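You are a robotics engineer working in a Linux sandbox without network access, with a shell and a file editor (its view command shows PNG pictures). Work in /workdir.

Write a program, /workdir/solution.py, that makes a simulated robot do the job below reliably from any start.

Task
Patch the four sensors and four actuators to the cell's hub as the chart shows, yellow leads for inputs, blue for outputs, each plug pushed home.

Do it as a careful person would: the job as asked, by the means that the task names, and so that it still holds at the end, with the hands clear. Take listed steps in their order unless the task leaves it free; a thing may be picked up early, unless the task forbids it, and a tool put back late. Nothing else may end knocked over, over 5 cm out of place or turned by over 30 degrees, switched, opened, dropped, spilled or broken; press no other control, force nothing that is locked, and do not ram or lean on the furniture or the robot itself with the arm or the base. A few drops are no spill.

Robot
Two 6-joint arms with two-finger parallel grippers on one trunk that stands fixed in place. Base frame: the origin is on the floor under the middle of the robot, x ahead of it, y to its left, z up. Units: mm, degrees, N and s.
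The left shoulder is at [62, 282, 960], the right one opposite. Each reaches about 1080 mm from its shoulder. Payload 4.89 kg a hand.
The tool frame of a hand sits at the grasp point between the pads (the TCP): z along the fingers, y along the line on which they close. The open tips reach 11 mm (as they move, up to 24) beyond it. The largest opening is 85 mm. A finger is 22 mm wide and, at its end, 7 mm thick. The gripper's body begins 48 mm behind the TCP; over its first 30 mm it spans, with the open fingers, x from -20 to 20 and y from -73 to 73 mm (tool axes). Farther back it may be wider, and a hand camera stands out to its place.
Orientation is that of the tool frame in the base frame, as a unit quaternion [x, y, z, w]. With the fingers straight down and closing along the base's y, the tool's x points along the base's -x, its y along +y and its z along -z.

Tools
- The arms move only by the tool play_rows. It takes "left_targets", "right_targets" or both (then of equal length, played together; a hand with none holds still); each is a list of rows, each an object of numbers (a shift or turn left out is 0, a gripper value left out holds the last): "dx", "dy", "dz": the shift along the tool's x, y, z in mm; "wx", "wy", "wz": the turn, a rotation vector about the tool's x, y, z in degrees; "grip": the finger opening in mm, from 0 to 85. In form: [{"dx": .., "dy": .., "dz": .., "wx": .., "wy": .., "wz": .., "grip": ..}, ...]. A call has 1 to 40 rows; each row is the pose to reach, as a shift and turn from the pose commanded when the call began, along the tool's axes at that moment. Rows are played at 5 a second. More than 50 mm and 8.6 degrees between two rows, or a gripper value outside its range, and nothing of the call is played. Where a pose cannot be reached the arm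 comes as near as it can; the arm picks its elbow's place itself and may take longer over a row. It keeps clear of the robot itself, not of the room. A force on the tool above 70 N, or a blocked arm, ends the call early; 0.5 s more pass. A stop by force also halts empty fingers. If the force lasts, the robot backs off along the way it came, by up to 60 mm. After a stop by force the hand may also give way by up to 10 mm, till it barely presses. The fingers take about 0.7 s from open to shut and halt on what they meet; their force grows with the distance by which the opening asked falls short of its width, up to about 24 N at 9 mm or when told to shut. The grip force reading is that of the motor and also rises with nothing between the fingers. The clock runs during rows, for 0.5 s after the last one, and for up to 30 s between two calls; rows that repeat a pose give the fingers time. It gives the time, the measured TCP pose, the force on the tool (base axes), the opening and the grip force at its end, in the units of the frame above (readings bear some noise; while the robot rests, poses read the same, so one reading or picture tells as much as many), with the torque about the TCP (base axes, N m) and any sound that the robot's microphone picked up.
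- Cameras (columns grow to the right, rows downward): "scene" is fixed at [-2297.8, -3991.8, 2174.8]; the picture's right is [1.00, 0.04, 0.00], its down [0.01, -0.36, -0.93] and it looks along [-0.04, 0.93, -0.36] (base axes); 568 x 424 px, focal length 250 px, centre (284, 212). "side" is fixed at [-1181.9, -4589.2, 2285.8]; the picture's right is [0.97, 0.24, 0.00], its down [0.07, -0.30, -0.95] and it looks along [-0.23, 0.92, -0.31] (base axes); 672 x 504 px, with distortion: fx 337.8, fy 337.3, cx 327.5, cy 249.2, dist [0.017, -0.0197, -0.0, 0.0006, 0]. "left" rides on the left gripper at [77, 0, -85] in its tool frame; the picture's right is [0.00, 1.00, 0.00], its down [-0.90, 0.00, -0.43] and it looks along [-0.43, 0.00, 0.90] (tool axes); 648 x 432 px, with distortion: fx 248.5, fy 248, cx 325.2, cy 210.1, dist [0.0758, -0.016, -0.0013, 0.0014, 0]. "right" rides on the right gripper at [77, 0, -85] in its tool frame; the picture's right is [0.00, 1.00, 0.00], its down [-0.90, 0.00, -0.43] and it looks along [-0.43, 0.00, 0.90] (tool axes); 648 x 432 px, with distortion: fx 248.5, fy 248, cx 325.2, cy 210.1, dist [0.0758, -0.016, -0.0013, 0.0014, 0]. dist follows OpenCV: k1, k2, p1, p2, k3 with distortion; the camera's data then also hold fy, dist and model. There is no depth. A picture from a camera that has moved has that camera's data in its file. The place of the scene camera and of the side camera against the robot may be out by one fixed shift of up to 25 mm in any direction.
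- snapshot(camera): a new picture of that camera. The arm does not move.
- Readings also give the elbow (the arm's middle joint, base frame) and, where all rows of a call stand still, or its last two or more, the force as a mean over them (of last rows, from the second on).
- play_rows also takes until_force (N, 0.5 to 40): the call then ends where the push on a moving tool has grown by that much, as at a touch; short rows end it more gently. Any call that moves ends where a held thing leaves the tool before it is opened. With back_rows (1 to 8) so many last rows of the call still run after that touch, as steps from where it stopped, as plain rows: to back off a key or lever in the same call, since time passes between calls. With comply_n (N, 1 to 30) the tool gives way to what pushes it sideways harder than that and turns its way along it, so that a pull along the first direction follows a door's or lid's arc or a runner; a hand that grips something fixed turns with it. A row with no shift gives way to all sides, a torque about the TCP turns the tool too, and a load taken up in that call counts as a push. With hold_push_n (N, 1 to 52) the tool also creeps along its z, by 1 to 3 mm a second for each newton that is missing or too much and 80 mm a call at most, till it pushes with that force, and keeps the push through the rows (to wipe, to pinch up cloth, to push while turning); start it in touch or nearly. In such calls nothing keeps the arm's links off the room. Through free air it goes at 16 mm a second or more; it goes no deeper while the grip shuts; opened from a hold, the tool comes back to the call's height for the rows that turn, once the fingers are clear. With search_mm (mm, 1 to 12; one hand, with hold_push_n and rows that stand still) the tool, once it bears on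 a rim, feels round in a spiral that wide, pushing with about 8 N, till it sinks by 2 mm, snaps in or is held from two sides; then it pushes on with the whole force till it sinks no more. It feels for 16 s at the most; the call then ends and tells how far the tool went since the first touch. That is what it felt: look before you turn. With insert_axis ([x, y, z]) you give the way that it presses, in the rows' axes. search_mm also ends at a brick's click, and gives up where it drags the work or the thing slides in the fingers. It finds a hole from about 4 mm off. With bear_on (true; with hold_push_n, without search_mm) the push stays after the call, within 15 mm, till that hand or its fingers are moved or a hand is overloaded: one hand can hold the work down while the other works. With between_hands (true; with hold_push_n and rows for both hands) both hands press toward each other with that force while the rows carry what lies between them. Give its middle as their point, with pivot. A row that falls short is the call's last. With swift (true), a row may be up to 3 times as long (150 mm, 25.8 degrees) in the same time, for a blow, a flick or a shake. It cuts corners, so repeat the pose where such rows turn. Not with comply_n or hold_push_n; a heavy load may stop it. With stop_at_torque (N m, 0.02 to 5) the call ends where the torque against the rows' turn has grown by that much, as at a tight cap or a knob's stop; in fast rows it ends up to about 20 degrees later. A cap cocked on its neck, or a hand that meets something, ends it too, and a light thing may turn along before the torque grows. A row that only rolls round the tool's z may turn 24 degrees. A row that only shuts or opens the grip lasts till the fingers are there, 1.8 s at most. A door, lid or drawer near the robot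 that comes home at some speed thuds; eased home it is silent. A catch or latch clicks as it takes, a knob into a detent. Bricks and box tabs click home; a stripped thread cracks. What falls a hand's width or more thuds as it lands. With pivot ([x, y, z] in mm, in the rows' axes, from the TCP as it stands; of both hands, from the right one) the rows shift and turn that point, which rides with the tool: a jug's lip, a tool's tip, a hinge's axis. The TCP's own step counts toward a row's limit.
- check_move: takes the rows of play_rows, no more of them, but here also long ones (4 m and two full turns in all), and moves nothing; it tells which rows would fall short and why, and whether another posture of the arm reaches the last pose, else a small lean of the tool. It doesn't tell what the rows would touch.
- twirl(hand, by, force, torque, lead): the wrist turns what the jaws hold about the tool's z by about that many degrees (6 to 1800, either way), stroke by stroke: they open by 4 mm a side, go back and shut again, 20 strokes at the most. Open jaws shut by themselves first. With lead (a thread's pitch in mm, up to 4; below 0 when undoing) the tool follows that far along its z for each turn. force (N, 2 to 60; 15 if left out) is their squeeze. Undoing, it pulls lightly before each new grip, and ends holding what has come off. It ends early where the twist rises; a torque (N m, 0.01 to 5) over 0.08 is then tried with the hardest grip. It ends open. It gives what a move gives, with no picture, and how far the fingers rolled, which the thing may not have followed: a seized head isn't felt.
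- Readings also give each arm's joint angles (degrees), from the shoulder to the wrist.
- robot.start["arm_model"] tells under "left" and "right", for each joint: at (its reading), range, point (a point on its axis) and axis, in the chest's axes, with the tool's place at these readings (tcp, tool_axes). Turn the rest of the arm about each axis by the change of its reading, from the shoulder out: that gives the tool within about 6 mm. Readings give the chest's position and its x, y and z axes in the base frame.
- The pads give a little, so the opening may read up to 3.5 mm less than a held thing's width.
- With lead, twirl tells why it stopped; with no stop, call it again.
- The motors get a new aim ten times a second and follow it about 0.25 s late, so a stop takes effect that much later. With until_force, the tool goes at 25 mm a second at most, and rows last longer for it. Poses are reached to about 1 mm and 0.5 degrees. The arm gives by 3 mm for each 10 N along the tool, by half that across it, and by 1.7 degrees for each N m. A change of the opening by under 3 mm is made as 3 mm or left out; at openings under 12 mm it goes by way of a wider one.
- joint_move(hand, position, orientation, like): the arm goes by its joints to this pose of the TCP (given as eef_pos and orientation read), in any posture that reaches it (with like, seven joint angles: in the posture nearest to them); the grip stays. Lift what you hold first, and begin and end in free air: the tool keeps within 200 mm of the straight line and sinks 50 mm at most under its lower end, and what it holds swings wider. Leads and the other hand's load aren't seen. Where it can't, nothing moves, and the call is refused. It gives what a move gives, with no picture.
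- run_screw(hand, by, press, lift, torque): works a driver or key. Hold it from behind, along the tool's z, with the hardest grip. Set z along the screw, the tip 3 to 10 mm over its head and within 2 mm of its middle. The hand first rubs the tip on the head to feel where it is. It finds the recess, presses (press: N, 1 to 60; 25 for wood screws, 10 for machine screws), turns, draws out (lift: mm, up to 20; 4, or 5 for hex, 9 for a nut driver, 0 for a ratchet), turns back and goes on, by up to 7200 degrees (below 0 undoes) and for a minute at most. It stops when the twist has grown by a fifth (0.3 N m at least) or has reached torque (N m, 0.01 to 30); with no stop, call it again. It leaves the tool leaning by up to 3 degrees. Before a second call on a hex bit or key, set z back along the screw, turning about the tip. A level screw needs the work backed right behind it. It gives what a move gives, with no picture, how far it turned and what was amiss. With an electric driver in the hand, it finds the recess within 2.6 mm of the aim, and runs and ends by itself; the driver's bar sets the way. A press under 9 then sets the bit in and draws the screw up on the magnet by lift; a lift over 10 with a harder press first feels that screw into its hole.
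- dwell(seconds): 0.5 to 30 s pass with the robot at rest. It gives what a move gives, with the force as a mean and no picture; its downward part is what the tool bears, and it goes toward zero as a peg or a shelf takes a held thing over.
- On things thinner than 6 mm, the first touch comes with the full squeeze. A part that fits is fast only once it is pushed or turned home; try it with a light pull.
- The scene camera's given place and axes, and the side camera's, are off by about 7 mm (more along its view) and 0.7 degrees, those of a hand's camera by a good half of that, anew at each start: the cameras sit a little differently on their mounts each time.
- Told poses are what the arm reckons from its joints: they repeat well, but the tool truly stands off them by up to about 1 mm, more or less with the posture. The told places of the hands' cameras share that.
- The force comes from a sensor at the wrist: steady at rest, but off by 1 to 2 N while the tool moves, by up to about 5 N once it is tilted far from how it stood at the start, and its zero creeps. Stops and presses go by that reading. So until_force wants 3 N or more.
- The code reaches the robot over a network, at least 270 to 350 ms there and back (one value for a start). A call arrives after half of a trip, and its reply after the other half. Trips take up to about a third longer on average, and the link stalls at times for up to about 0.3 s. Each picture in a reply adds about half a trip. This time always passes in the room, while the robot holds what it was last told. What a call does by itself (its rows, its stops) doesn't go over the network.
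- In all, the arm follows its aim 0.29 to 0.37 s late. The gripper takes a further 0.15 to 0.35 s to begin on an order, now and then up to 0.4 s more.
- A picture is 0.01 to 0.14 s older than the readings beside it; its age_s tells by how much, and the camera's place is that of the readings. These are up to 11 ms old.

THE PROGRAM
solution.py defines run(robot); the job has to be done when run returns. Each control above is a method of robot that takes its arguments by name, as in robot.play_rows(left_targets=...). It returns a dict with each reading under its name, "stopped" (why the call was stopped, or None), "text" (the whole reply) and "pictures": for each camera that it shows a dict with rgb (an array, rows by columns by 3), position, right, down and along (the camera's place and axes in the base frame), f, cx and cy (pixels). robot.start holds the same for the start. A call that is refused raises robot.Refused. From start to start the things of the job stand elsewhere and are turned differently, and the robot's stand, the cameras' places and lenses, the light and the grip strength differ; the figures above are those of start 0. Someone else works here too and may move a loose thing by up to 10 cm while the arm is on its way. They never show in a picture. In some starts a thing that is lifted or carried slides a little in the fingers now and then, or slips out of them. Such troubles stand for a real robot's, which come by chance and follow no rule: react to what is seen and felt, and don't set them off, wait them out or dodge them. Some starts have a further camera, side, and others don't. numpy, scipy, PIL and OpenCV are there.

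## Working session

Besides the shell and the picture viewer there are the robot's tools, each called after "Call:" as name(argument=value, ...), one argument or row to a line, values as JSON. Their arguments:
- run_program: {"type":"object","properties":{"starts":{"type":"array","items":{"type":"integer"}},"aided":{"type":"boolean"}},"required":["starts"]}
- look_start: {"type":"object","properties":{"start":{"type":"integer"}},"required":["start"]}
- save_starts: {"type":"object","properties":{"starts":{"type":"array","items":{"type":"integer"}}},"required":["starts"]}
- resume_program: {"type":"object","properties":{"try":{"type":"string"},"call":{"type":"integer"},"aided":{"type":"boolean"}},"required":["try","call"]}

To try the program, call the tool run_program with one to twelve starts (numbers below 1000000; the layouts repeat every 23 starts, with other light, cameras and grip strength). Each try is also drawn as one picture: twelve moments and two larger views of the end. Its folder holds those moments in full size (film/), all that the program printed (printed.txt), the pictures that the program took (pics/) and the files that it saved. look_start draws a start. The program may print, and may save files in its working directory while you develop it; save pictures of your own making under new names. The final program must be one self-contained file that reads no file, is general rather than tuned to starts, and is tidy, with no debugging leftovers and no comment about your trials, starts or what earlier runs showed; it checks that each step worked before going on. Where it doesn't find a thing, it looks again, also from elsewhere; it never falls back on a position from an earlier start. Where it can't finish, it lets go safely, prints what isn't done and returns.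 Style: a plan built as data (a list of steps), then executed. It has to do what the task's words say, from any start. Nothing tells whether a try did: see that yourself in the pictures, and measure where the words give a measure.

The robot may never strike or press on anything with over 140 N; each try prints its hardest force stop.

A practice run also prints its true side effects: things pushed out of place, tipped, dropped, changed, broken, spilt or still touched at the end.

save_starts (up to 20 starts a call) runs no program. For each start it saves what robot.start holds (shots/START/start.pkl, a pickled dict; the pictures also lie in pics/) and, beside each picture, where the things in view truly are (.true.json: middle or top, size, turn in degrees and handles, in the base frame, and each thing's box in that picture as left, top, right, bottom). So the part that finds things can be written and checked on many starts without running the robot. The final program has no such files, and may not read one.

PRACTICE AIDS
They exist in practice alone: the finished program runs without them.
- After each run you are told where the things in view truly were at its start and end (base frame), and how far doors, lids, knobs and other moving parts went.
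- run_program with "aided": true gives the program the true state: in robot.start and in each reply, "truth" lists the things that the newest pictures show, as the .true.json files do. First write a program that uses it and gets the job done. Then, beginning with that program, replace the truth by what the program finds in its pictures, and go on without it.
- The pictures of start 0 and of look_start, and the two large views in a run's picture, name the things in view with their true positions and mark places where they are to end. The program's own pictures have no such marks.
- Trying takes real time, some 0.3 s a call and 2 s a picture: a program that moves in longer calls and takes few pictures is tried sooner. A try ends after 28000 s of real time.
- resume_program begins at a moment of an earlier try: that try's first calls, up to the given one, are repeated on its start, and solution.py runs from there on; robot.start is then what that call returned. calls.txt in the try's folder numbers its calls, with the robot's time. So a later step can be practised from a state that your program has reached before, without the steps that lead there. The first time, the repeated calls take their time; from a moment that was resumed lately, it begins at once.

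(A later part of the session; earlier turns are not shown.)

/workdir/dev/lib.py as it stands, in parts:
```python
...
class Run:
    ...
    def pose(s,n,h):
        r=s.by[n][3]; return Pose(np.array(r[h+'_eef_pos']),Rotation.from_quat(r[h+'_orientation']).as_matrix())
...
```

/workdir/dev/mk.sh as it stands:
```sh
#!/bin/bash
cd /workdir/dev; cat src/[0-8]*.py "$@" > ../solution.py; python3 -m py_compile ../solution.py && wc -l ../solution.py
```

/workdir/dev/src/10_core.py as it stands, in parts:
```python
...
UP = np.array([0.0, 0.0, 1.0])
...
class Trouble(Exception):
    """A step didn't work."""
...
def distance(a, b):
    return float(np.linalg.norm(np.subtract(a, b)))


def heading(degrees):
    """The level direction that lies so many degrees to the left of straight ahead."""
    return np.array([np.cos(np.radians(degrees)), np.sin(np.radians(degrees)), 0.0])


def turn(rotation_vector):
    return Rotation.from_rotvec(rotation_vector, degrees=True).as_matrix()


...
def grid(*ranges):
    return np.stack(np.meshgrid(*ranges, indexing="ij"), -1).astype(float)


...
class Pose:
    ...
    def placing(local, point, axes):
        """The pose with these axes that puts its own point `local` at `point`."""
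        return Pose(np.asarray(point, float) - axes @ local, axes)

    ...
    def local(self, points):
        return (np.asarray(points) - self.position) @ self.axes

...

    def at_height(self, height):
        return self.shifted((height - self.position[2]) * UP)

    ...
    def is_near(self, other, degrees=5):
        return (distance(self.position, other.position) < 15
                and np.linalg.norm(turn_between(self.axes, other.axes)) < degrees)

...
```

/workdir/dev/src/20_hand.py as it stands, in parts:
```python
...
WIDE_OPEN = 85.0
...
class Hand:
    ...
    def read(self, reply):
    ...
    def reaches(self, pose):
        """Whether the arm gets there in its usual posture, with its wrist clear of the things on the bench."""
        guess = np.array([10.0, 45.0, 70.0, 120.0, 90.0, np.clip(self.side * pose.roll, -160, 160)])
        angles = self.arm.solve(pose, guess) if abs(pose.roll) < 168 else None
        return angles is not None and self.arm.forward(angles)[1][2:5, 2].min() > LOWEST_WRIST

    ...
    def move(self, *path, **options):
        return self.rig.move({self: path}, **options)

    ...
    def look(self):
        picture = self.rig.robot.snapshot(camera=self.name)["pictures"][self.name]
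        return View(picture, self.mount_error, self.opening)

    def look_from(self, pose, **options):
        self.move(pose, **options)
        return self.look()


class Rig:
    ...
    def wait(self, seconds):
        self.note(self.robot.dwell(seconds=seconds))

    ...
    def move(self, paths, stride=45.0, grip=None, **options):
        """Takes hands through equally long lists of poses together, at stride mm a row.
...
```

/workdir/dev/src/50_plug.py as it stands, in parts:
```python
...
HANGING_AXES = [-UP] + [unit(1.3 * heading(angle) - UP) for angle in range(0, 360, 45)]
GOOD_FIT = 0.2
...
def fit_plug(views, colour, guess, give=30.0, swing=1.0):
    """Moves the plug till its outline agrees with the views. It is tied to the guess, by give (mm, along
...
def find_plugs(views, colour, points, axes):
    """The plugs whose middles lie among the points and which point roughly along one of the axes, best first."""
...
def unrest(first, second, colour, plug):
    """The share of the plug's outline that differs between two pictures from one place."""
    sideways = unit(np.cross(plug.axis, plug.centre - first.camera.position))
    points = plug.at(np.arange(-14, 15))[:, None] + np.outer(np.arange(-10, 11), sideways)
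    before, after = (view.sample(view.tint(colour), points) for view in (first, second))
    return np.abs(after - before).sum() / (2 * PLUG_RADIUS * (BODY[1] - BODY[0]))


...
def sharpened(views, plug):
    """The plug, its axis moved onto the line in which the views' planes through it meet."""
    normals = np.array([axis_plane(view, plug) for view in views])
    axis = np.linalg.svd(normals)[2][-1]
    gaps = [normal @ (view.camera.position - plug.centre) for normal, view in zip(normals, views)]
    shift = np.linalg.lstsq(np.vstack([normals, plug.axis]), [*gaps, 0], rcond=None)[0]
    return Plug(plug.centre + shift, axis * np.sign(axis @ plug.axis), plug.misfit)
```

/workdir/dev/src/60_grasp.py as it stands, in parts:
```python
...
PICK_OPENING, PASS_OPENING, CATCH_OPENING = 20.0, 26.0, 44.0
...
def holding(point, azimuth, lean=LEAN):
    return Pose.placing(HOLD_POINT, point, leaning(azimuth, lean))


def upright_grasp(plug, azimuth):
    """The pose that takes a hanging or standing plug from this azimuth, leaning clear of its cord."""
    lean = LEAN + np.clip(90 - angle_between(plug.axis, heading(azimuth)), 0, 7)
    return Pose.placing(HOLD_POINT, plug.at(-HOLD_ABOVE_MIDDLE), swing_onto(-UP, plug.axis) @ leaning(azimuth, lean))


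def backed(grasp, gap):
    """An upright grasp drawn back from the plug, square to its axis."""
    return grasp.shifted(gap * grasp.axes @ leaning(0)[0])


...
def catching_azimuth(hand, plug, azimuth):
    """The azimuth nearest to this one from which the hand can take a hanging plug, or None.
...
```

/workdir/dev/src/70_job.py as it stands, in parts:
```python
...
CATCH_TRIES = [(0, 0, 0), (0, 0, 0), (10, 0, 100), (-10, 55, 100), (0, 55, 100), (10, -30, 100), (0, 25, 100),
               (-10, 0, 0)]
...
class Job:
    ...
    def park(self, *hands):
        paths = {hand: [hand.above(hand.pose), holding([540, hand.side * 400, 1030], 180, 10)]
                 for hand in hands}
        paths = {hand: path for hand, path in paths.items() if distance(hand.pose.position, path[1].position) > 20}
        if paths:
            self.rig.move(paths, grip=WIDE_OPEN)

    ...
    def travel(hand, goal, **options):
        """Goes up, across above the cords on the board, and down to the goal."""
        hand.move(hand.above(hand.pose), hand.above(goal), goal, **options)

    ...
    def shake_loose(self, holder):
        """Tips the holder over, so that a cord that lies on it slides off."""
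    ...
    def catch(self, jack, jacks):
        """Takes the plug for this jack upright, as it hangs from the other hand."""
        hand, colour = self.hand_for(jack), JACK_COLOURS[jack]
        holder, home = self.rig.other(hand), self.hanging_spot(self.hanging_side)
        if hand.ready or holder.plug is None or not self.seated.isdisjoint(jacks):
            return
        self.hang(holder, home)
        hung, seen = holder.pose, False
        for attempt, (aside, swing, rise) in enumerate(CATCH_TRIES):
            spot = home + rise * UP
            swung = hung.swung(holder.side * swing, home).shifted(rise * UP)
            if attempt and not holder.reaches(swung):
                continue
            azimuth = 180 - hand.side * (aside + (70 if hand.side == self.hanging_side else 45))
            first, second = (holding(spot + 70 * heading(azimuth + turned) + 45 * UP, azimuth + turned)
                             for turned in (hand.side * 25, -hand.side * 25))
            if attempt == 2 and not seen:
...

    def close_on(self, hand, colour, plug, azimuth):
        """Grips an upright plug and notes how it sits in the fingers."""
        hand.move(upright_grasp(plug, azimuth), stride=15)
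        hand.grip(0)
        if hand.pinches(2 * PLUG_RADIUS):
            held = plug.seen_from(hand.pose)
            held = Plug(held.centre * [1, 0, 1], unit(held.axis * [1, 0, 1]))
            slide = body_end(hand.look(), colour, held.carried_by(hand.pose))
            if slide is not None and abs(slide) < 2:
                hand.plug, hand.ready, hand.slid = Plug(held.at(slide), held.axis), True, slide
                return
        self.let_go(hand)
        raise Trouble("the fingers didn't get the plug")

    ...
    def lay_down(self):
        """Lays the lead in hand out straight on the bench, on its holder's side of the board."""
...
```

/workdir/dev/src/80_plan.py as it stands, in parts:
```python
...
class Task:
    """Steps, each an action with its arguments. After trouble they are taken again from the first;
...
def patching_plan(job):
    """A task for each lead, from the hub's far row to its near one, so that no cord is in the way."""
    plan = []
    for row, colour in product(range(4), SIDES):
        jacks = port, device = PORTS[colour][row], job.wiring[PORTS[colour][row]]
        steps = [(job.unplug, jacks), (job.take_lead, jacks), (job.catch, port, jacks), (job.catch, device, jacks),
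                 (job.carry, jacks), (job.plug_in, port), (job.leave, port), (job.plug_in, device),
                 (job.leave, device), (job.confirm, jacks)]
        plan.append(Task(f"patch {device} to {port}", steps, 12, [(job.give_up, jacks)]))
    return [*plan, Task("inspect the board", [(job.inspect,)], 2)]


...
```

```bash
cd /workdir/dev; python3 - <<'E'
import re
p='src/70_job.py'; s=open(p).read()
old=s[s.index("        hung, seen = holder.pose, False\n"):s.index("    def close_on(")]
new='''        hung, free_end, seen = holder.pose, holder.pose.local(home), False
        for attempt, (aside, swing, rise) in enumerate(CATCH_TRIES):
            spot = home + rise * UP
            swung = Pose.placing(free_end, spot, turn(holder.side * swing * UP) @ hung.axes)
            if attempt and not holder.reaches(swung):
                continue
            azimuth = 180 - hand.side * (aside + (70 if hand.side == self.hanging_side else 45))
            first, second = (holding(spot + 70 * heading(azimuth + turned) + 45 * UP, azimuth + turned)
                             for turned in (hand.side * 25, -hand.side * 25))
            if attempt == 2 and not seen:
                self.park(hand)
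                self.shake_loose(holder)
            if distance(hand.pose.position, first.position) > 250:
                self.travel(hand, first, grip=WIDE_OPEN)
            else:
                hand.move(backed(hand.pose, 35), first, grip=WIDE_OPEN)
            if not holder.pose.is_near(swung):
                holder.move(swung, stride=4)
            if attempt:
                self.rig.wait(1.5)
            views = [hand.look(), hand.look_from(second)]
            if holder.plug is None:
                raise Trouble("the lead slipped out of the fingers")
            span = np.arange(-70, 71, 2.5)
            found = find_plugs(views, colour, spot + grid(span, span, span), HANGING_AXES)
            if found:
                seen = True
                plug = min(found, key=lambda plug: distance(plug.centre, spot) + 200 * plug.misfit)
                azimuth = catching_azimuth(hand, plug, azimuth)
                if azimuth is None:
                    free_end = holder.pose.local(plug.centre)
                elif self.take_hanging(hand, colour, plug, views, azimuth):
                    return
        self.lay_down()
        raise Trouble("no plug hung still where it could be taken")

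    def take_hanging(self, hand, colour, plug, views, azimuth):
        """Looks at the plug from close by and grips it if it hangs still; tells whether it did."""
        grasp = upright_grasp(plug, azimuth)
        hand.move(backed(grasp, 65), backed(grasp, 35), stride=25, grip=CATCH_OPENING)
        views = [*views, hand.look()]
        plug = fit_plug(views, colour, plug)
        if plug.misfit > GOOD_FIT or unrest(views[-1], hand.look(), colour, plug) > 0.15:
            return False
        self.close_on(hand, colour, sharpened(views, plug), azimuth)
        return True

'''
s=s.replace(old,new); open(p,'w').write(s)
p='src/80_plan.py'; s=open(p).read()
old=s[s.index("        steps = [(job.unplug"):s.index("        plan.append(Task(f\"patch")]
new='''        steps = [(job.unplug, jacks), (job.take_lead, jacks),
                 *((job.catch, jack, jacks) for jack in (port, device, port)), (job.carry, jacks),
                 (job.plug_in, port), (job.leave, port), (job.plug_in, device), (job.leave, device),
                 (job.confirm, jacks)]
'''
s=s.replace(old,new); open(p,'w').write(s)
E
grep -n "swung" src/*.py | grep -v 70_job; grep -c "heard: pop" ../runs/01[2-6]*/dev.log | grep -v ":0"; grep -h "left the tool" ../runs/01[0-6]*/dev.log | cut -c1-200 | head
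```

```text
src/10_core.py:83:    def swung(self, degrees, point):
../runs/012_start0/dev.log:1
../runs/012_start2/dev.log:3
../runs/012_start4/dev.log:1
../runs/012_start7/dev.log:1
../runs/013_start8/dev.log:2
../runs/013_start9/dev.log:2
../runs/016_start21/dev.log:1
[294 612]     play_rows [] stopped in row 6 (left hand): the held thing left the tool head pan, tilt: [-13.9, 37.6] | heard: thud ('left', [725.1, 113.5, 1121.5], [2.4, 0.8, -0.3], 0.0)
[294 612] TROUBLE hang a move was stopped: stopped in row 6 (left hand): the held thing left the tool; the commanded pose is now the measured one
[294 612] == TASK patch PRESSURE to IN 3 False patch PRESSURE to IN 3: a move was stopped: stopped in row 6 (left hand): the held thing left the tool; the commanded pose is now the measured one
[374 748]     play_rows [] stopped in row 1 (left hand): the held thing left the tool heard: thud ('left', [715.4, 408.8, 1008.7], [-0.5, -1.2, -1.0], 0.0)
[374 748] TROUBLE hang a move was stopped: stopped in row 1 (left hand): the held thing left the tool; the commanded pose is now the measured one
[374 748] == TASK patch PROXIMITY to IN 4 False patch PROXIMITY to IN 4: a move was stopped: stopped in row 1 (left hand): the held thing left the tool; the commanded pose is now the measured one
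```

```bash
cd /workdir/dev; python3 - <<'E'
p='src/10_core.py'; s=open(p).read()
a=s.index("    def swung("); b=s.index("    def at_height(")
open(p,'w').write(s[:a]+s[b:])
E
./mk.sh devlog.py
```

```text
1472 ../solution.py
```

Call:
run_program(
  starts=[100,101,102,103,104,105,106,107,108,109,110,111],
)

```text
start 100: the program ran to its end; ended at 928 s after 456 calls; force stops 0; side effects: none; picture: runs/018_start100/film.png
truly, at the start (base frame, mm): yellow lead middle [856.0, 213.0, 743.0]; yellow plug middle [702.0, 236.0, 746.0], turned -99.0 degrees; yellow plug middle [1011.0, 188.0, 746.0], turned -104.0 degrees; yellow lead middle [793.0, 259.0, 743.0]; yellow plug middle [636.0, 263.0, 746.0], turned -91.0 degrees; yellow plug middle [950.0, 257.0, 746.0], turned -91.0 degrees; yellow lead middle [811.0, 357.0, 745.0]; yellow plug middle [664.0, 409.0, 746.0], turned -107.0 degrees; yellow plug middle [959.0, 305.0, 746.0], turned -110.0 degrees; yellow lead middle [827.0, 385.0, 743.0]; yellow plug middle [675.0, 349.0, 746.0], turned -82.0 degrees; yellow plug middle [977.0, 428.0, 746.0], turned -77.0 degrees; blue lead middle [812.0, -209.0, 743.0]; blue plug middle [655.0, -210.0, 746.0], turned -90.0 degrees; blue plug middle [969.0, -209.0, 746.0], turned -90.0 degrees; blue lead middle [812.0, -286.0, 744.0]
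truly, at the end (base frame, mm): yellow lead middle [916.0, 67.0, 860.0]; yellow plug middle [923.0, 114.0, 791.0], turned 161.0 degrees; yellow plug middle [854.0, 30.0, 791.0], turned 149.0 degrees; yellow lead middle [879.0, 86.0, 811.0]; yellow plug middle [794.0, 114.0, 791.0], turned 174.0 degrees; yellow plug middle [906.0, 30.0, 791.0], turned 152.0 degrees; yellow lead middle [822.0, 63.0, 863.0]; yellow plug middle [858.0, 114.0, 791.0], turned 48.0 degrees; yellow plug middle [750.0, 30.0, 791.0], turned -100.0 degrees; yellow lead middle [801.0, 87.0, 837.0]; yellow plug middle [729.0, 114.0, 791.0], turned 163.0 degrees; yellow plug middle [802.0, 30.0, 791.0], turned 149.0 degrees; blue lead middle [819.0, -67.0, 811.0]; blue plug middle [729.0, -94.0, 791.0], turned 11.0 degrees; blue plug middle [854.0, -10.0, 791.0], turned 26.0 degrees; blue lead middle [881.0, -44.0, 860.0]
truly, parts that move: brown spares box lid flap turns from 90 (shut) to 0 (open) degrees: 0 at the start, 0 to 0 on the way, 0 at the end; brown spares box lid turns from 90 (shut) to 0 (open) degrees: 0 at the start, 0 to 0 on the way, 0 at the end; brown spares box left lid wing turns from 90 (shut) to 0 (open) degrees: 0 at the start, 0 to 0 on the way, 0 at the end; brown spares box right lid wing turns from 90 (shut) to 0 (open) degrees: 0 at the start, 0 to 0 on the way, 0 at the end; brown spares box back wall turns from 90 (shut) to 0 (open) degrees: -0 at the start, -0 to -0 on the way, -0 at the end; brown spares box right back ear turns from 90 (shut) to 0 (open) degrees: 0 at the start, 0 to 0 on the way, 0 at the end; brown spares box left back ear turns from 90 (shut) to 0 (open) degrees: 0 at the start, 0 to 0 on the way, 0 at the end
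Not done: no plug is home in DOOR SWITCH, IN 4.
seated 14 t 927.5 troubles 0

start 101: the program ran to its end; ended at 900 s after 441 calls; force stops 0; side effects: none; picture: runs/018_start101/film.png
truly, at the start (base frame, mm): yellow lead middle [798.0, 231.0, 743.0]; yellow plug middle [642.0, 244.0, 746.0], turned -94.0 degrees; yellow plug middle [954.0, 221.0, 746.0], turned -94.0 degrees; yellow lead middle [825.0, 272.0, 743.0]; yellow plug middle [669.0, 282.0, 746.0], turned -93.0 degrees; yellow plug middle [982.0, 264.0, 746.0], turned -93.0 degrees; yellow lead middle [781.0, 290.0, 746.0]; yellow plug middle [626.0, 310.0, 746.0], turned 86.0 degrees; yellow plug middle [931.0, 246.0, 746.0], turned 69.0 degrees; yellow lead middle [874.0, 346.0, 743.0]; yellow plug middle [721.0, 382.0, 746.0], turned -102.0 degrees; yellow plug middle [1024.0, 301.0, 746.0], turned -112.0 degrees; blue lead middle [822.0, -218.0, 743.0]; blue plug middle [665.0, -222.0, 746.0], turned -89.0 degrees; blue plug middle [978.0, -214.0, 746.0], turned -87.0 degrees; blue lead middle [810.0, -257.0, 745.0]
truly, at the end (base frame, mm): yellow lead middle [915.0, 67.0, 860.0]; yellow plug middle [923.0, 114.0, 792.0], turned 168.0 degrees; yellow plug middle [854.0, 30.0, 791.0], turned 147.0 degrees; yellow lead middle [827.0, 66.0, 861.0]; yellow plug middle [858.0, 114.0, 791.0], turned 172.0 degrees; yellow plug middle [750.0, 30.0, 791.0], turned 155.0 degrees; yellow lead middle [884.0, 84.0, 817.0]; yellow plug middle [794.0, 114.0, 791.0], turned -49.0 degrees; yellow plug middle [906.0, 30.0, 791.0], turned -3.0 degrees; yellow lead middle [801.0, 85.0, 837.0]; yellow plug middle [729.0, 114.0, 791.0], turned 165.0 degrees; yellow plug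 middle [802.0, 30.0, 791.0], turned 146.0 degrees; blue lead middle [800.0, -60.0, 864.0]; blue plug middle [793.0, -95.0, 791.0], turned 8.0 degrees; blue plug middle [750.0, -10.0, 791.0], turned 27.0 degrees; blue lead middle [819.0, -72.0, 833.0]
truly, parts that move: brown spares box lid turns from 90 (shut) to 0 (open) degrees: 0 at the start, 0 to 0 on the way, 0 at the end; brown spares box lid flap turns from 90 (shut) to 0 (open) degrees: 0 at the start, 0 to 0 on the way, 0 at the end; brown spares box left lid wing turns from 90 (shut) to 0 (open) degrees: 0 at the start, 0 to 0 on the way, 0 at the end; brown spares box right lid wing turns from 90 (shut) to 0 (open) degrees: 0 at the start, 0 to 0 on the way, 0 at the end; brown spares box back wall turns from 90 (shut) to 0 (open) degrees: -0 at the start, -0 to -0 on the way, -0 at the end; brown spares box right back ear turns from 90 (shut) to 0 (open) degrees: 0 at the start, 0 to 0 on the way, 0 at the end; brown spares box left back ear turns from 90 (shut) to 0 (open) degrees: 0 at the start, 0 to 0 on the way, 0 at the end
All eight leads are patched.
seated 16 t 900.1 troubles 0

start 102: the program ran to its end; ended at 968 s after 462 calls; force stops 0; side effects: none; picture: runs/018_start102/film.png
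truly, at the start (base frame, mm): yellow lead middle [874.0, 189.0, 743.0]; yellow plug middle [717.0, 189.0, 746.0], turned -90.0 degrees; yellow plug middle [1030.0, 191.0, 746.0], turned -90.0 degrees; yellow lead middle [784.0, 216.0, 743.0]; yellow plug middle [627.0, 226.0, 746.0], turned -93.0 degrees; yellow plug middle [940.0, 209.0, 746.0], turned -93.0 degrees; yellow lead middle [849.0, 260.0, 743.0]; yellow plug middle [693.0, 275.0, 746.0], turned -95.0 degrees; yellow plug middle [1005.0, 247.0, 746.0], turned -95.0 degrees; yellow lead middle [818.0, 319.0, 743.0]; yellow plug middle [664.0, 348.0, 746.0], turned -100.0 degrees; yellow plug middle [972.0, 293.0, 746.0], turned -100.0 degrees; blue lead middle [812.0, -257.0, 743.0]; blue plug middle [655.0, -246.0, 746.0], turned -94.0 degrees; blue plug middle [968.0, -270.0, 746.0], turned -94.0 degrees; blue lead middle [884.0, -320.0, 744.0]
truly, at the end (base frame, mm): yellow lead middle [883.0, 37.0, 817.0]; yellow plug middle [794.0, 64.0, 791.0], turned 163.0 degrees; yellow plug middle [907.0, -20.0, 792.0], turned 152.0 degrees; yellow lead middle [803.0, 41.0, 835.0]; yellow plug middle [728.0, 64.0, 791.0], turned 170.0 degrees; yellow plug middle [802.0, -20.0, 791.0], turned 155.0 degrees; yellow lead middle [826.0, 18.0, 863.0]; yellow plug middle [859.0, 64.0, 791.0], turned 172.0 degrees; yellow plug middle [750.0, -20.0, 791.0], turned 154.0 degrees; yellow lead middle [915.0, 17.0, 862.0]; yellow plug middle [923.0, 64.0, 791.0], turned 160.0 degrees; yellow plug middle [854.0, -20.0, 791.0], turned 146.0 degrees; blue lead middle [819.0, -117.0, 812.0]; blue plug middle [728.0, -144.0, 791.0], turned 11.0 degrees; blue plug middle [854.0, -60.0, 791.0], turned 25.0 degrees;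 blue lead middle [881.0, -101.0, 861.0]
truly, parts that move: brown spares box lid turns from 90 (shut) to 0 (open) degrees: 0 at the start, 0 to 0 on the way, 0 at the end; brown spares box lid flap turns from 90 (shut) to 0 (open) degrees: 0 at the start, 0 to 0 on the way, 0 at the end; brown spares box right lid wing turns from 90 (shut) to 0 (open) degrees: 0 at the start, 0 to 0 on the way, 0 at the end; brown spares box left lid wing turns from 90 (shut) to 0 (open) degrees: 0 at the start, 0 to 0 on the way, 0 at the end; brown spares box right back ear turns from 90 (shut) to 0 (open) degrees: 0 at the start, 0 to 0 on the way, 0 at the end; brown spares box back wall turns from 90 (shut) to 0 (open) degrees: -0 at the start, -0 to -0 on the way, -0 at the end; brown spares box left back ear turns from 90 (shut) to 0 (open) degrees: 0 at the start, 0 to 0 on the way, 0 at the end
All eight leads are patched.
seated 16 t 968.0 troubles 0

start 103: the program ran to its end; ended at 941 s after 449 calls; force stops 0; side effects: none; picture: runs/018_start103/film.png
truly, at the start (base frame, mm): yellow lead middle [910.0, 279.0, 746.0]; yellow plug middle [754.0, 273.0, 746.0], turned -90.0 degrees; yellow plug middle [1066.0, 295.0, 746.0], turned -87.0 degrees; yellow lead middle [880.0, 284.0, 743.0]; yellow plug middle [727.0, 315.0, 746.0], turned -99.0 degrees; yellow plug middle [1034.0, 256.0, 746.0], turned -97.0 degrees; yellow lead middle [824.0, 353.0, 743.0]; yellow plug middle [668.0, 364.0, 746.0], turned -94.0 degrees; yellow plug middle [981.0, 343.0, 746.0], turned -94.0 degrees; yellow lead middle [842.0, 451.0, 743.0]; yellow plug middle [688.0, 478.0, 746.0], turned -99.0 degrees; yellow plug middle [997.0, 426.0, 746.0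], turned -99.0 degrees; blue lead middle [809.0, -174.0, 743.0]; blue plug middle [652.0, -171.0, 746.0], turned -91.0 degrees; blue plug middle [965.0, -179.0, 746.0], turned -92.0 degrees; blue lead middle [878.0, -233.0, 743.0]
truly, at the end (base frame, mm): yellow lead middle [824.0, 113.0, 864.0]; yellow plug middle [859.0, 164.0, 791.0], turned -76.0 degrees; yellow plug middle [749.0, 80.0, 791.0], turned 32.0 degrees; yellow lead middle [877.0, 136.0, 810.0]; yellow plug middle [793.0, 164.0, 791.0], turned 174.0 degrees; yellow plug middle [905.0, 79.0, 792.0], turned 153.0 degrees; yellow lead middle [915.0, 125.0, 864.0]; yellow plug middle [923.0, 164.0, 791.0], turned 172.0 degrees; yellow plug middle [854.0, 80.0, 791.0], turned 154.0 degrees; yellow lead middle [799.0, 138.0, 839.0]; yellow plug middle [728.0, 165.0, 792.0], turned 162.0 degrees; yellow plug middle [802.0, 80.0, 791.0], turned 146.0 degrees; blue lead middle [819.0, -18.0, 812.0]; blue plug middle [729.0, -44.0, 791.0], turned 9.0 degrees; blue plug middle [854.0, 40.0, 791.0], turned 26.0 degrees; blue lead middle [880.0, 6.0, 861.0]
truly, parts that move: brown spares box lid turns from 90 (shut) to 0 (open) degrees: 0 at the start, 0 to 0 on the way, 0 at the end; brown spares box lid flap turns from 90 (shut) to 0 (open) degrees: 0 at the start, 0 to 0 on the way, 0 at the end; brown spares box right lid wing turns from 90 (shut) to 0 (open) degrees: 0 at the start, 0 to 0 on the way, 0 at the end; brown spares box left lid wing turns from 90 (shut) to 0 (open) degrees: 0 at the start, 0 to 0 on the way, 0 at the end; brown spares box right back ear turns from 90 (shut) to 0 (open) degrees: 0 at the start, 0 to 0 on the way, 0 at the end; brown spares box back wall turns from 90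 (shut) to 0 (open) degrees: -0 at the start, -0 to -0 on the way, -0 at the end; brown spares box left back ear turns from 90 (shut) to 0 (open) degrees: 0 at the start, 0 to 0 on the way, 0 at the end
All eight leads are patched.
seated 16 t 940.8 troubles 0

start 104: the program ran to its end; ended at 912 s after 441 calls; force stops 0; side effects: none; picture: runs/018_start104/film.png
truly, at the start (base frame, mm): yellow lead middle [785.0, 134.0, 743.0]; yellow plug middle [629.0, 126.0, 746.0], turned -86.0 degrees; yellow plug middle [941.0, 145.0, 746.0], turned -86.0 degrees; yellow lead middle [798.0, 176.0, 743.0]; yellow plug middle [641.0, 170.0, 746.0], turned -87.0 degrees; yellow plug middle [954.0, 184.0, 746.0], turned -87.0 degrees; yellow lead middle [875.0, 207.0, 743.0]; yellow plug middle [719.0, 200.0, 746.0], turned -87.0 degrees; yellow plug middle [1032.0, 215.0, 746.0], turned -87.0 degrees; yellow lead middle [805.0, 269.0, 743.0]; yellow plug middle [648.0, 267.0, 746.0], turned -89.0 degrees; yellow plug middle [962.0, 273.0, 746.0], turned -89.0 degrees; blue lead middle [789.0, -300.0, 743.0]; blue plug middle [634.0, -277.0, 746.0], turned -99.0 degrees; blue plug middle [945.0, -320.0, 746.0], turned -97.0 degrees; blue lead middle [810.0, -359.0, 744.0]
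truly, at the end (base frame, mm): yellow lead middle [825.0, -39.0, 860.0]; yellow plug middle [858.0, 14.0, 791.0], turned 165.0 degrees; yellow plug middle [750.0, -70.0, 791.0], turned 148.0 degrees; yellow lead middle [800.0, -7.0, 839.0]; yellow plug middle [728.0, 14.0, 791.0], turned 173.0 degrees; yellow plug middle [801.0, -71.0, 792.0], turned 150.0 degrees; yellow lead middle [914.0, -26.0, 865.0]; yellow plug middle [923.0, 15.0, 791.0], turned 170.0 degrees; yellow plug middle [853.0, -70.0, 791.0], turned 152.0 degrees; yellow lead middle [881.0, -13.0, 823.0]; yellow plug middle [793.0, 14.0, 791.0], turned 159.0 degrees; yellow plug middle [906.0, -70.0, 791.0], turned 145.0 degrees; blue lead middle [924.0, -161.0, 811.0]; blue plug middle [859.0, -194.0, 791.0], turned -14.0 degrees; blue plug middle [906.0, -110.0, 791.0], turned 45.0 degrees; blue lead middle [820.0, -171.0, 832.0]
truly, parts that move: brown spares box lid turns from 90 (shut) to 0 (open) degrees: 0 at the start, 0 to 0 on the way, 0 at the end; brown spares box lid flap turns from 90 (shut) to 0 (open) degrees: 0 at the start, 0 to 0 on the way, 0 at the end; brown spares box right lid wing turns from 90 (shut) to 0 (open) degrees: 0 at the start, 0 to 0 on the way, 0 at the end; brown spares box left lid wing turns from 90 (shut) to 0 (open) degrees: 0 at the start, 0 to 0 on the way, 0 at the end; brown spares box back wall turns from 90 (shut) to 0 (open) degrees: -0 at the start, -0 to -0 on the way, -0 at the end; brown spares box right back ear turns from 90 (shut) to 0 (open) degrees: 0 at the start, 0 to 0 on the way, 0 at the end; brown spares box left back ear turns from 90 (shut) to 0 (open) degrees: 0 at the start, 0 to 0 on the way, 0 at the end
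All eight leads are patched.
seated 16 t 912.3 troubles 0

start 105: the program ran to its end; ended at 925 s after 454 calls; force stops 0; side effects: none; picture: runs/018_start105/film.png
truly, at the start (base frame, mm): yellow lead middle [897.0, 259.0, 746.0]; yellow plug middle [756.0, 322.0, 750.0], turned -118.0 degrees; yellow plug middle [1050.0, 246.0, 746.0], turned -83.0 degrees; yellow lead middle [779.0, 389.0, 746.0]; yellow plug middle [733.0, 245.0, 746.0], turned -38.0 degrees; yellow plug middle [760.0, 540.0, 749.0], turned 18.0 degrees; yellow lead middle [802.0, 315.0, 743.0]; yellow plug middle [646.0, 324.0, 746.0], turned -93.0 degrees; yellow plug middle [959.0, 303.0, 746.0], turned -94.0 degrees; yellow lead middle [781.0, 395.0, 743.0]; yellow plug middle [624.0, 392.0, 746.0], turned -89.0 degrees; yellow plug middle [938.0, 400.0, 746.0], turned -89.0 degrees; blue lead middle [782.0, -199.0, 743.0]; blue plug middle [625.0, -199.0, 746.0], turned -90.0 degrees; blue plug middle [939.0, -201.0, 746.0], turned -90.0 degrees; blue lead middle [785.0, -258.0, 743.0]
truly, at the end (base frame, mm): yellow lead middle [806.0, 87.0, 834.0]; yellow plug middle [729.0, 114.0, 791.0], turned -48.0 degrees; yellow plug middle [802.0, 29.0, 791.0], turned 4.0 degrees; yellow lead middle [822.0, 74.0, 865.0]; yellow plug middle [858.0, 114.0, 792.0], turned 127.0 degrees; yellow plug middle [750.0, 30.0, 791.0], turned -164.0 degrees; yellow lead middle [879.0, 86.0, 812.0]; yellow plug middle [794.0, 114.0, 791.0], turned 171.0 degrees; yellow plug middle [905.0, 29.0, 792.0], turned 153.0 degrees; yellow lead middle [915.0, 65.0, 861.0]; yellow plug middle [923.0, 114.0, 791.0], turned 167.0 degrees; yellow plug middle [853.0, 29.0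, 792.0], turned 151.0 degrees; blue lead middle [924.0, -61.0, 813.0]; blue plug middle [859.0, -94.0, 791.0], turned 9.0 degrees; blue plug middle [906.0, -10.0, 791.0], turned 24.0 degrees; blue lead middle [817.0, -70.0, 835.0]
truly, parts that move: brown spares box lid turns from 90 (shut) to 0 (open) degrees: -0 at the start, -0 to -0 on the way, 0 at the end; brown spares box lid flap turns from 90 (shut) to 0 (open) degrees: -0 at the start, -0 to -0 on the way, -0 at the end; brown spares box right lid wing turns from 90 (shut) to 0 (open) degrees: 0 at the start, 0 to 0 on the way, 0 at the end; brown spares box left lid wing turns from 90 (shut) to 0 (open) degrees: 0 at the start, 0 to 0 on the way, 0 at the end; brown spares box back wall turns from 90 (shut) to 0 (open) degrees: -0 at the start, -0 to -0 on the way, -0 at the end; brown spares box right back ear turns from 90 (shut) to 0 (open) degrees: 0 at the start, 0 to 0 on the way, 0 at the end; brown spares box left back ear turns from 90 (shut) to 0 (open) degrees: 0 at the start, 0 to 0 on the way, 0 at the end
All eight leads are patched.
seated 16 t 924.4 troubles 1

start 106: the program ran to its end; ended at 1091 s after 506 calls; force stops 0; side effects: none; picture: runs/018_start106/film.png
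truly, at the start (base frame, mm): yellow lead middle [795.0, 182.0, 743.0]; yellow plug middle [639.0, 170.0, 746.0], turned -85.0 degrees; yellow plug middle [951.0, 196.0, 746.0], turned -85.0 degrees; yellow lead middle [805.0, 223.0, 743.0]; yellow plug middle [649.0, 212.0, 746.0], turned -85.0 degrees; yellow plug middle [961.0, 237.0, 746.0], turned -85.0 degrees; yellow lead middle [810.0, 268.0, 743.0]; yellow plug middle [653.0, 269.0, 746.0], turned -90.0 degrees; yellow plug middle [967.0, 269.0, 746.0], turned -90.0 degrees; yellow lead middle [783.0, 356.0, 743.0]; yellow plug middle [629.0, 384.0, 746.0], turned -100.0 degrees; yellow plug middle [938.0, 330.0, 746.0], turned -100.0 degrees; blue lead middle [825.0, -260.0, 743.0]; blue plug middle [668.0, -252.0, 746.0], turned -93.0 degrees; blue plug middle [981.0, -271.0, 746.0], turned -93.0 degrees; blue lead middle [886.0, -310.0, 743.0]
truly, at the end (base frame, mm): yellow lead middle [916.0, 16.0, 860.0]; yellow plug middle [923.0, 64.0, 791.0], turned 165.0 degrees; yellow plug middle [854.0, -20.0, 791.0], turned 147.0 degrees; yellow lead middle [825.0, 20.0, 863.0]; yellow plug middle [858.0, 64.0, 791.0], turned 171.0 degrees; yellow plug middle [750.0, -20.0, 791.0], turned 155.0 degrees; yellow lead middle [802.0, 43.0, 839.0]; yellow plug middle [728.0, 64.0, 791.0], turned 168.0 degrees; yellow plug middle [802.0, -20.0, 791.0], turned 150.0 degrees; yellow lead middle [881.0, 38.0, 824.0]; yellow plug middle [793.0, 64.0, 791.0], turned 159.0 degrees; yellow plug middle [906.0, -20.0, 791.0], turned 143.0 degrees; blue lead middle [819.0, -118.0, 812.0]; blue plug middle [729.0, -144.0, 791.0], turned 12.0 degrees; blue plug middle [854.0, -60.0, 791.0], turned 24.0 degrees; blue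 lead middle [881.0, -91.0, 857.0]
truly, parts that move: brown spares box lid flap turns from 90 (shut) to 0 (open) degrees: 0 at the start, 0 to 0 on the way, 0 at the end; brown spares box right lid wing turns from 90 (shut) to 0 (open) degrees: 0 at the start, 0 to 0 on the way, 0 at the end; brown spares box lid turns from 90 (shut) to 0 (open) degrees: 0 at the start, 0 to 0 on the way, 0 at the end; brown spares box left lid wing turns from 90 (shut) to 0 (open) degrees: 0 at the start, 0 to 0 on the way, 0 at the end; brown spares box back wall turns from 90 (shut) to 0 (open) degrees: -0 at the start, -0 to -0 on the way, -0 at the end; brown spares box right back ear turns from 90 (shut) to 0 (open) degrees: 0 at the start, 0 to 0 on the way, 0 at the end; brown spares box left back ear turns from 90 (shut) to 0 (open) degrees: 0 at the start, 0 to 0 on the way, 0 at the end
All eight leads are patched.
seated 16 t 1090.6 troubles 1

start 107: the program ran to its end; ended at 924 s after 445 calls; force stops 0; side effects: none; picture: runs/018_start107/film.png
truly, at the start (base frame, mm): yellow lead middle [828.0, 241.0, 743.0]; yellow plug middle [671.0, 236.0, 746.0], turned -88.0 degrees; yellow plug middle [984.0, 247.0, 746.0], turned -88.0 degrees; yellow lead middle [804.0, 277.0, 743.0]; yellow plug middle [647.0, 274.0, 746.0], turned -89.0 degrees; yellow plug middle [961.0, 281.0, 746.0], turned -89.0 degrees; yellow lead middle [837.0, 313.0, 743.0]; yellow plug middle [680.0, 316.0, 746.0], turned -91.0 degrees; yellow plug middle [994.0, 312.0, 746.0], turned -91.0 degrees; yellow lead middle [850.0, 345.0, 743.0]; yellow plug middle [693.0, 348.0, 746.0], turned -90.0 degrees; yellow plug middle [1007.0, 345.0, 746.0], turned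 -91.0 degrees; blue lead middle [801.0, -211.0, 743.0]; blue plug middle [645.0, -197.0, 746.0], turned -95.0 degrees; blue plug middle [957.0, -227.0, 746.0], turned -96.0 degrees; blue lead middle [810.0, -259.0, 743.0]
truly, at the end (base frame, mm): yellow lead middle [914.0, 67.0, 861.0]; yellow plug middle [923.0, 114.0, 791.0], turned 161.0 degrees; yellow plug middle [854.0, 29.0, 791.0], turned 147.0 degrees; yellow lead middle [878.0, 86.0, 811.0]; yellow plug middle [794.0, 114.0, 791.0], turned 168.0 degrees; yellow plug middle [906.0, 29.0, 791.0], turned 152.0 degrees; yellow lead middle [826.0, 69.0, 863.0]; yellow plug middle [858.0, 114.0, 791.0], turned -179.0 degrees; yellow plug middle [750.0, 30.0, 791.0], turned 141.0 degrees; yellow lead middle [800.0, 87.0, 838.0]; yellow plug middle [729.0, 114.0, 791.0], turned 162.0 degrees; yellow plug middle [802.0, 30.0, 791.0], turned 148.0 degrees; blue lead middle [881.0, -53.0, 862.0]; blue plug middle [923.0, -95.0, 791.0], turned 6.0 degrees; blue plug middle [802.0, -10.0, 791.0], turned 25.0 degrees; blue lead middle [819.0, -70.0, 831.0]
truly, parts that move: brown spares box lid turns from 90 (shut) to 0 (open) degrees: 0 at the start, 0 to 0 on the way, 0 at the end; brown spares box lid flap turns from 90 (shut) to 0 (open) degrees: 0 at the start, 0 to 0 on the way, 0 at the end; brown spares box right lid wing turns from 90 (shut) to 0 (open) degrees: 0 at the start, 0 to 0 on the way, 0 at the end; brown spares box left lid wing turns from 90 (shut) to 0 (open) degrees: 0 at the start, 0 to 0 on the way, 0 at the end; brown spares box back wall turns from 90 (shut) to 0 (open) degrees: -0 at the start, -0 to -0 on the way, -0 at the end; brown spares box right back ear turns from 90 (shut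) to 0 (open) degrees: 0 at the start, 0 to 0 on the way, 0 at the end; brown spares box left back ear turns from 90 (shut) to 0 (open) degrees: 0 at the start, 0 to 0 on the way, 0 at the end
Not done: no plug is home in IN 4.
seated 15 t 924.3 troubles 0

start 108: the program ran to its end; ended at 904 s after 445 calls; force stops 0; side effects: none; picture: runs/018_start108/film.png
truly, at the start (base frame, mm): yellow lead middle [811.0, 291.0, 743.0]; yellow plug middle [654.0, 289.0, 746.0], turned -89.0 degrees; yellow plug middle [968.0, 295.0, 746.0], turned -89.0 degrees; yellow lead middle [790.0, 330.0, 743.0]; yellow plug middle [633.0, 325.0, 746.0], turned -88.0 degrees; yellow plug middle [946.0, 337.0, 746.0], turned -88.0 degrees; yellow lead middle [824.0, 369.0, 743.0]; yellow plug middle [667.0, 366.0, 746.0], turned -88.0 degrees; yellow plug middle [980.0, 374.0, 746.0], turned -89.0 degrees; yellow lead middle [897.0, 424.0, 743.0]; yellow plug middle [744.0, 456.0, 746.0], turned -101.0 degrees; yellow plug middle [1051.0, 395.0, 746.0], turned -101.0 degrees; blue lead middle [878.0, -168.0, 743.0]; blue plug middle [722.0, -154.0, 746.0], turned -95.0 degrees; blue plug middle [1034.0, -184.0, 746.0], turned -95.0 degrees; blue lead middle [809.0, -213.0, 743.0]
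truly, at the end (base frame, mm): yellow lead middle [881.0, 137.0, 823.0]; yellow plug middle [794.0, 164.0, 791.0], turned 162.0 degrees; yellow plug middle [906.0, 79.0, 791.0], turned 148.0 degrees; yellow lead middle [802.0, 143.0, 838.0]; yellow plug middle [728.0, 164.0, 791.0], turned 174.0 degrees; yellow plug middle [802.0, 80.0, 791.0], turned 152.0 degrees; yellow lead middle [825.0, 117.0, 863.0]; yellow plug middle [859.0, 164.0, 791.0], turned 172.0 degrees; yellow plug middle [750.0, 80.0, 791.0], turned 152.0 degrees; yellow lead middle [915.0, 115.0, 861.0]; yellow plug middle [924.0, 164.0, 791.0], turned 160.0 degrees; yellow plug middle [854.0, 80.0, 791.0], turned 146.0 degrees; blue lead middle [805.0, -4.0, 862.0]; blue plug middle [794.0, -44.0, 791.0], turned 1.0 degrees; blue plug middle [750.0, 40.0, 791.0], turned 35.0 degrees; blue lead middle [880.0, 4.0, 860.0]
truly, parts that move: brown spares box lid turns from 90 (shut) to 0 (open) degrees: 0 at the start, 0 to 0 on the way, 0 at the end; brown spares box lid flap turns from 90 (shut) to 0 (open) degrees: 0 at the start, 0 to 0 on the way, 0 at the end; brown spares box right lid wing turns from 90 (shut) to 0 (open) degrees: 0 at the start, 0 to 0 on the way, 0 at the end; brown spares box left lid wing turns from 90 (shut) to 0 (open) degrees: 0 at the start, 0 to 0 on the way, 0 at the end; brown spares box back wall turns from 90 (shut) to 0 (open) degrees: -0 at the start, -0 to -0 on the way, -0 at the end; brown spares box right back ear turns from 90 (shut) to 0 (open) degrees: 0 at the start, 0 to 0 on the way, 0 at the end; brown spares box left back ear turns from 90 (shut) to 0 (open) degrees: 0 at the start, 0 to 0 on the way, 0 at the end
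All eight leads are patched.
seated 16 t 904.0 troubles 0

start 109: the program ran to its end; ended at 916 s after 452 calls; force stops 0; side effects: none; picture: runs/018_start109/film.png
truly, at the start (base frame, mm): yellow lead middle [823.0, 320.0, 743.0]; yellow plug middle [666.0, 322.0, 746.0], turned -91.0 degrees; yellow plug middle [980.0, 319.0, 746.0], turned -91.0 degrees; yellow lead middle [813.0, 368.0, 743.0]; yellow plug middle [657.0, 380.0, 746.0], turned -94.0 degrees; yellow plug middle [969.0, 359.0, 746.0], turned -94.0 degrees; yellow lead middle [885.0, 435.0, 744.0]; yellow plug middle [739.0, 493.0, 747.0], turned -111.0 degrees; yellow plug middle [1032.0, 381.0, 746.0], turned -110.0 degrees; yellow lead middle [798.0, 458.0, 743.0]; yellow plug middle [643.0, 436.0, 746.0], turned -85.0 degrees; yellow plug middle [952.0, 487.0, 746.0], turned -82.0 degrees; blue lead middle [829.0, -117.0, 743.0]; blue plug middle [672.0, -116.0, 746.0], turned -91.0 degrees; blue plug middle [986.0, -121.0, 746.0], turned -91.0 degrees; blue lead middle [797.0, -160.0, 743.0]
truly, at the end (base frame, mm): yellow lead middle [801.0, 187.0, 838.0]; yellow plug middle [729.0, 214.0, 791.0], turned 163.0 degrees; yellow plug middle [802.0, 130.0, 791.0], turned 147.0 degrees; yellow lead middle [878.0, 186.0, 809.0]; yellow plug middle [793.0, 214.0, 791.0], turned 174.0 degrees; yellow plug middle [907.0, 129.0, 792.0], turned 152.0 degrees; yellow lead middle [826.0, 161.0, 859.0]; yellow plug middle [858.0, 214.0, 791.0], turned -36.0 degrees; yellow plug middle [750.0, 130.0, 791.0], turned -16.0 degrees; yellow lead middle [916.0, 167.0, 861.0]; yellow plug middle [923.0, 214.0, 791.0], turned 161.0 degrees; yellow plug middle [854.0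, 130.0, 791.0], turned 150.0 degrees; blue lead middle [800.0, 41.0, 864.0]; blue plug middle [793.0, 6.0, 791.0], turned 10.0 degrees; blue plug middle [750.0, 90.0, 791.0], turned 25.0 degrees; blue lead middle [818.0, 29.0, 835.0]
truly, parts that move: brown spares box lid turns from 90 (shut) to 0 (open) degrees: 0 at the start, 0 to 0 on the way, 0 at the end; brown spares box lid flap turns from 90 (shut) to 0 (open) degrees: 0 at the start, 0 to 0 on the way, 0 at the end; brown spares box right lid wing turns from 90 (shut) to 0 (open) degrees: 0 at the start, 0 to 0 on the way, 0 at the end; brown spares box left lid wing turns from 90 (shut) to 0 (open) degrees: 0 at the start, 0 to 0 on the way, 0 at the end; brown spares box right back ear turns from 90 (shut) to 0 (open) degrees: 0 at the start, 0 to 0 on the way, 0 at the end; brown spares box back wall turns from 90 (shut) to 0 (open) degrees: -0 at the start, -0 to -0 on the way, -0 at the end; brown spares box left back ear turns from 90 (shut) to 0 (open) degrees: 0 at the start, 0 to 0 on the way, 0 at the end
All eight leads are patched.
seated 16 t 916.3 troubles 1

start 110: the program ran to its end; ended at 939 s after 439 calls; force stops 0; side effects: none; picture: runs/018_start110/film.png
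truly, at the start (base frame, mm): yellow lead middle [789.0, 146.0, 744.0]; yellow plug middle [633.0, 147.0, 746.0], turned -91.0 degrees; yellow plug middle [946.0, 147.0, 747.0], turned -92.0 degrees; yellow lead middle [858.0, 145.0, 743.0]; yellow plug middle [705.0, 177.0, 746.0], turned -99.0 degrees; yellow plug middle [1011.0, 114.0, 746.0], turned -100.0 degrees; yellow lead middle [794.0, 214.0, 743.0]; yellow plug middle [637.0, 203.0, 746.0], turned -86.0 degrees; yellow plug middle [950.0, 227.0, 746.0], turned -86.0 degrees; yellow lead middle [912.0, 266.0, 743.0]; yellow plug middle [758.0, 293.0, 746.0], turned -100.0 degrees; yellow plug middle [1067.0, 241.0, 746.0], turned -100.0 degrees; blue lead middle [817.0, -303.0, 743.0]; blue plug middle [660.0, -308.0, 746.0], turned -89.0 degrees; blue plug middle [974.0, -300.0, 746.0], turned -89.0 degrees; blue lead middle [796.0, -359.0, 743.0]
truly, at the end (base frame, mm): yellow lead middle [880.0, -8.0, 832.0]; yellow plug middle [793.0, 14.0, 791.0], turned 163.0 degrees; yellow plug middle [906.0, -70.0, 791.0], turned 152.0 degrees; yellow lead middle [872.0, 260.0, 745.0]; yellow plug middle [752.0, 172.0, 747.0], turned -90.0 degrees; yellow plug middle [973.0, 381.0, 747.0], turned -35.0 degrees; yellow lead middle [916.0, -26.0, 864.0]; yellow plug middle [923.0, 14.0, 791.0], turned 174.0 degrees; yellow plug middle [854.0, -70.0, 791.0], turned 151.0 degrees; yellow lead middle [798.0, -12.0, 845.0]; yellow plug middle [728.0, 14.0, 791.0], turned 166.0 degrees; yellow plug middle [802.0, -70.0, 791.0], turned 149.0 degrees; blue lead middle [801.0, -159.0, 863.0]; blue plug middle [794.0, -194.0, 791.0], turned 9.0 degrees; blue plug middle [749.0, -110.0, 791.0], turned 25.0 degrees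; blue lead middle [922.0, -164.0, 837.0]
Not done: no plug is home in PROXIMITY, IN 4.
seated 14 t 938.4 troubles 14

start 111: the program ran to its end; ended at 974 s after 471 calls; force stops 0; side effects: none; picture: runs/018_start111/film.png
truly, at the start (base frame, mm): yellow lead middle [809.0, 218.0, 743.0]; yellow plug middle [652.0, 218.0, 746.0], turned -90.0 degrees; yellow plug middle [966.0, 220.0, 746.0], turned -90.0 degrees; yellow lead middle [783.0, 255.0, 743.0]; yellow plug middle [626.0, 252.0, 746.0], turned -89.0 degrees; yellow plug middle [940.0, 259.0, 746.0], turned -89.0 degrees; yellow lead middle [896.0, 306.0, 744.0]; yellow plug middle [745.0, 268.0, 746.0], turned -70.0 degrees; yellow plug middle [1052.0, 325.0, 746.0], turned -88.0 degrees; yellow lead middle [779.0, 324.0, 743.0]; yellow plug middle [622.0, 315.0, 746.0], turned -85.0 degrees; yellow plug middle [936.0, 333.0, 746.0], turned -87.0 degrees; blue lead middle [784.0, -193.0, 743.0]; blue plug middle [628.0, -186.0, 746.0], turned -93.0 degrees; blue plug middle [941.0, -202.0, 746.0], turned -93.0 degrees; blue lead middle [829.0, -257.0, 743.0]
truly, at the end (base frame, mm): yellow lead middle [880.0, 89.0, 823.0]; yellow plug middle [793.0, 114.0, 792.0], turned 158.0 degrees; yellow plug middle [906.0, 29.0, 791.0], turned 151.0 degrees; yellow lead middle [801.0, 93.0, 838.0]; yellow plug middle [728.0, 114.0, 791.0], turned 174.0 degrees; yellow plug middle [802.0, 30.0, 791.0], turned 151.0 degrees; yellow lead middle [824.0, 70.0, 864.0]; yellow plug middle [858.0, 114.0, 791.0], turned 150.0 degrees; yellow plug middle [750.0, 30.0, 791.0], turned 176.0 degrees; yellow lead middle [915.0, 67.0, 861.0]; yellow plug middle [923.0, 114.0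, 792.0], turned 163.0 degrees; yellow plug middle [854.0, 30.0, 791.0], turned 147.0 degrees; blue lead middle [924.0, -61.0, 813.0]; blue plug middle [859.0, -95.0, 791.0], turned 4.0 degrees; blue plug middle [906.0, -10.0, 791.0], turned 27.0 degrees; blue lead middle [819.0, -71.0, 831.0]
truly, parts that move: brown spares box lid turns from 90 (shut) to 0 (open) degrees: 0 at the start, 0 to 0 on the way, 0 at the end; brown spares box lid flap turns from 90 (shut) to 0 (open) degrees: 0 at the start, 0 to 0 on the way, 0 at the end; brown spares box right lid wing turns from 90 (shut) to 0 (open) degrees: 0 at the start, 0 to 0 on the way, 0 at the end; brown spares box left lid wing turns from 90 (shut) to 0 (open) degrees: 0 at the start, 0 to 0 on the way, 0 at the end; brown spares box back wall turns from 90 (shut) to 0 (open) degrees: -0 at the start, -0 to -0 on the way, -0 at the end; brown spares box right back ear turns from 90 (shut) to 0 (open) degrees: 0 at the start, 0 to 0 on the way, 0 at the end; brown spares box left back ear turns from 90 (shut) to 0 (open) degrees: 0 at the start, 0 to 0 on the way, 0 at the end
All eight leads are patched.
seated 16 t 973.9 troubles 3
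```

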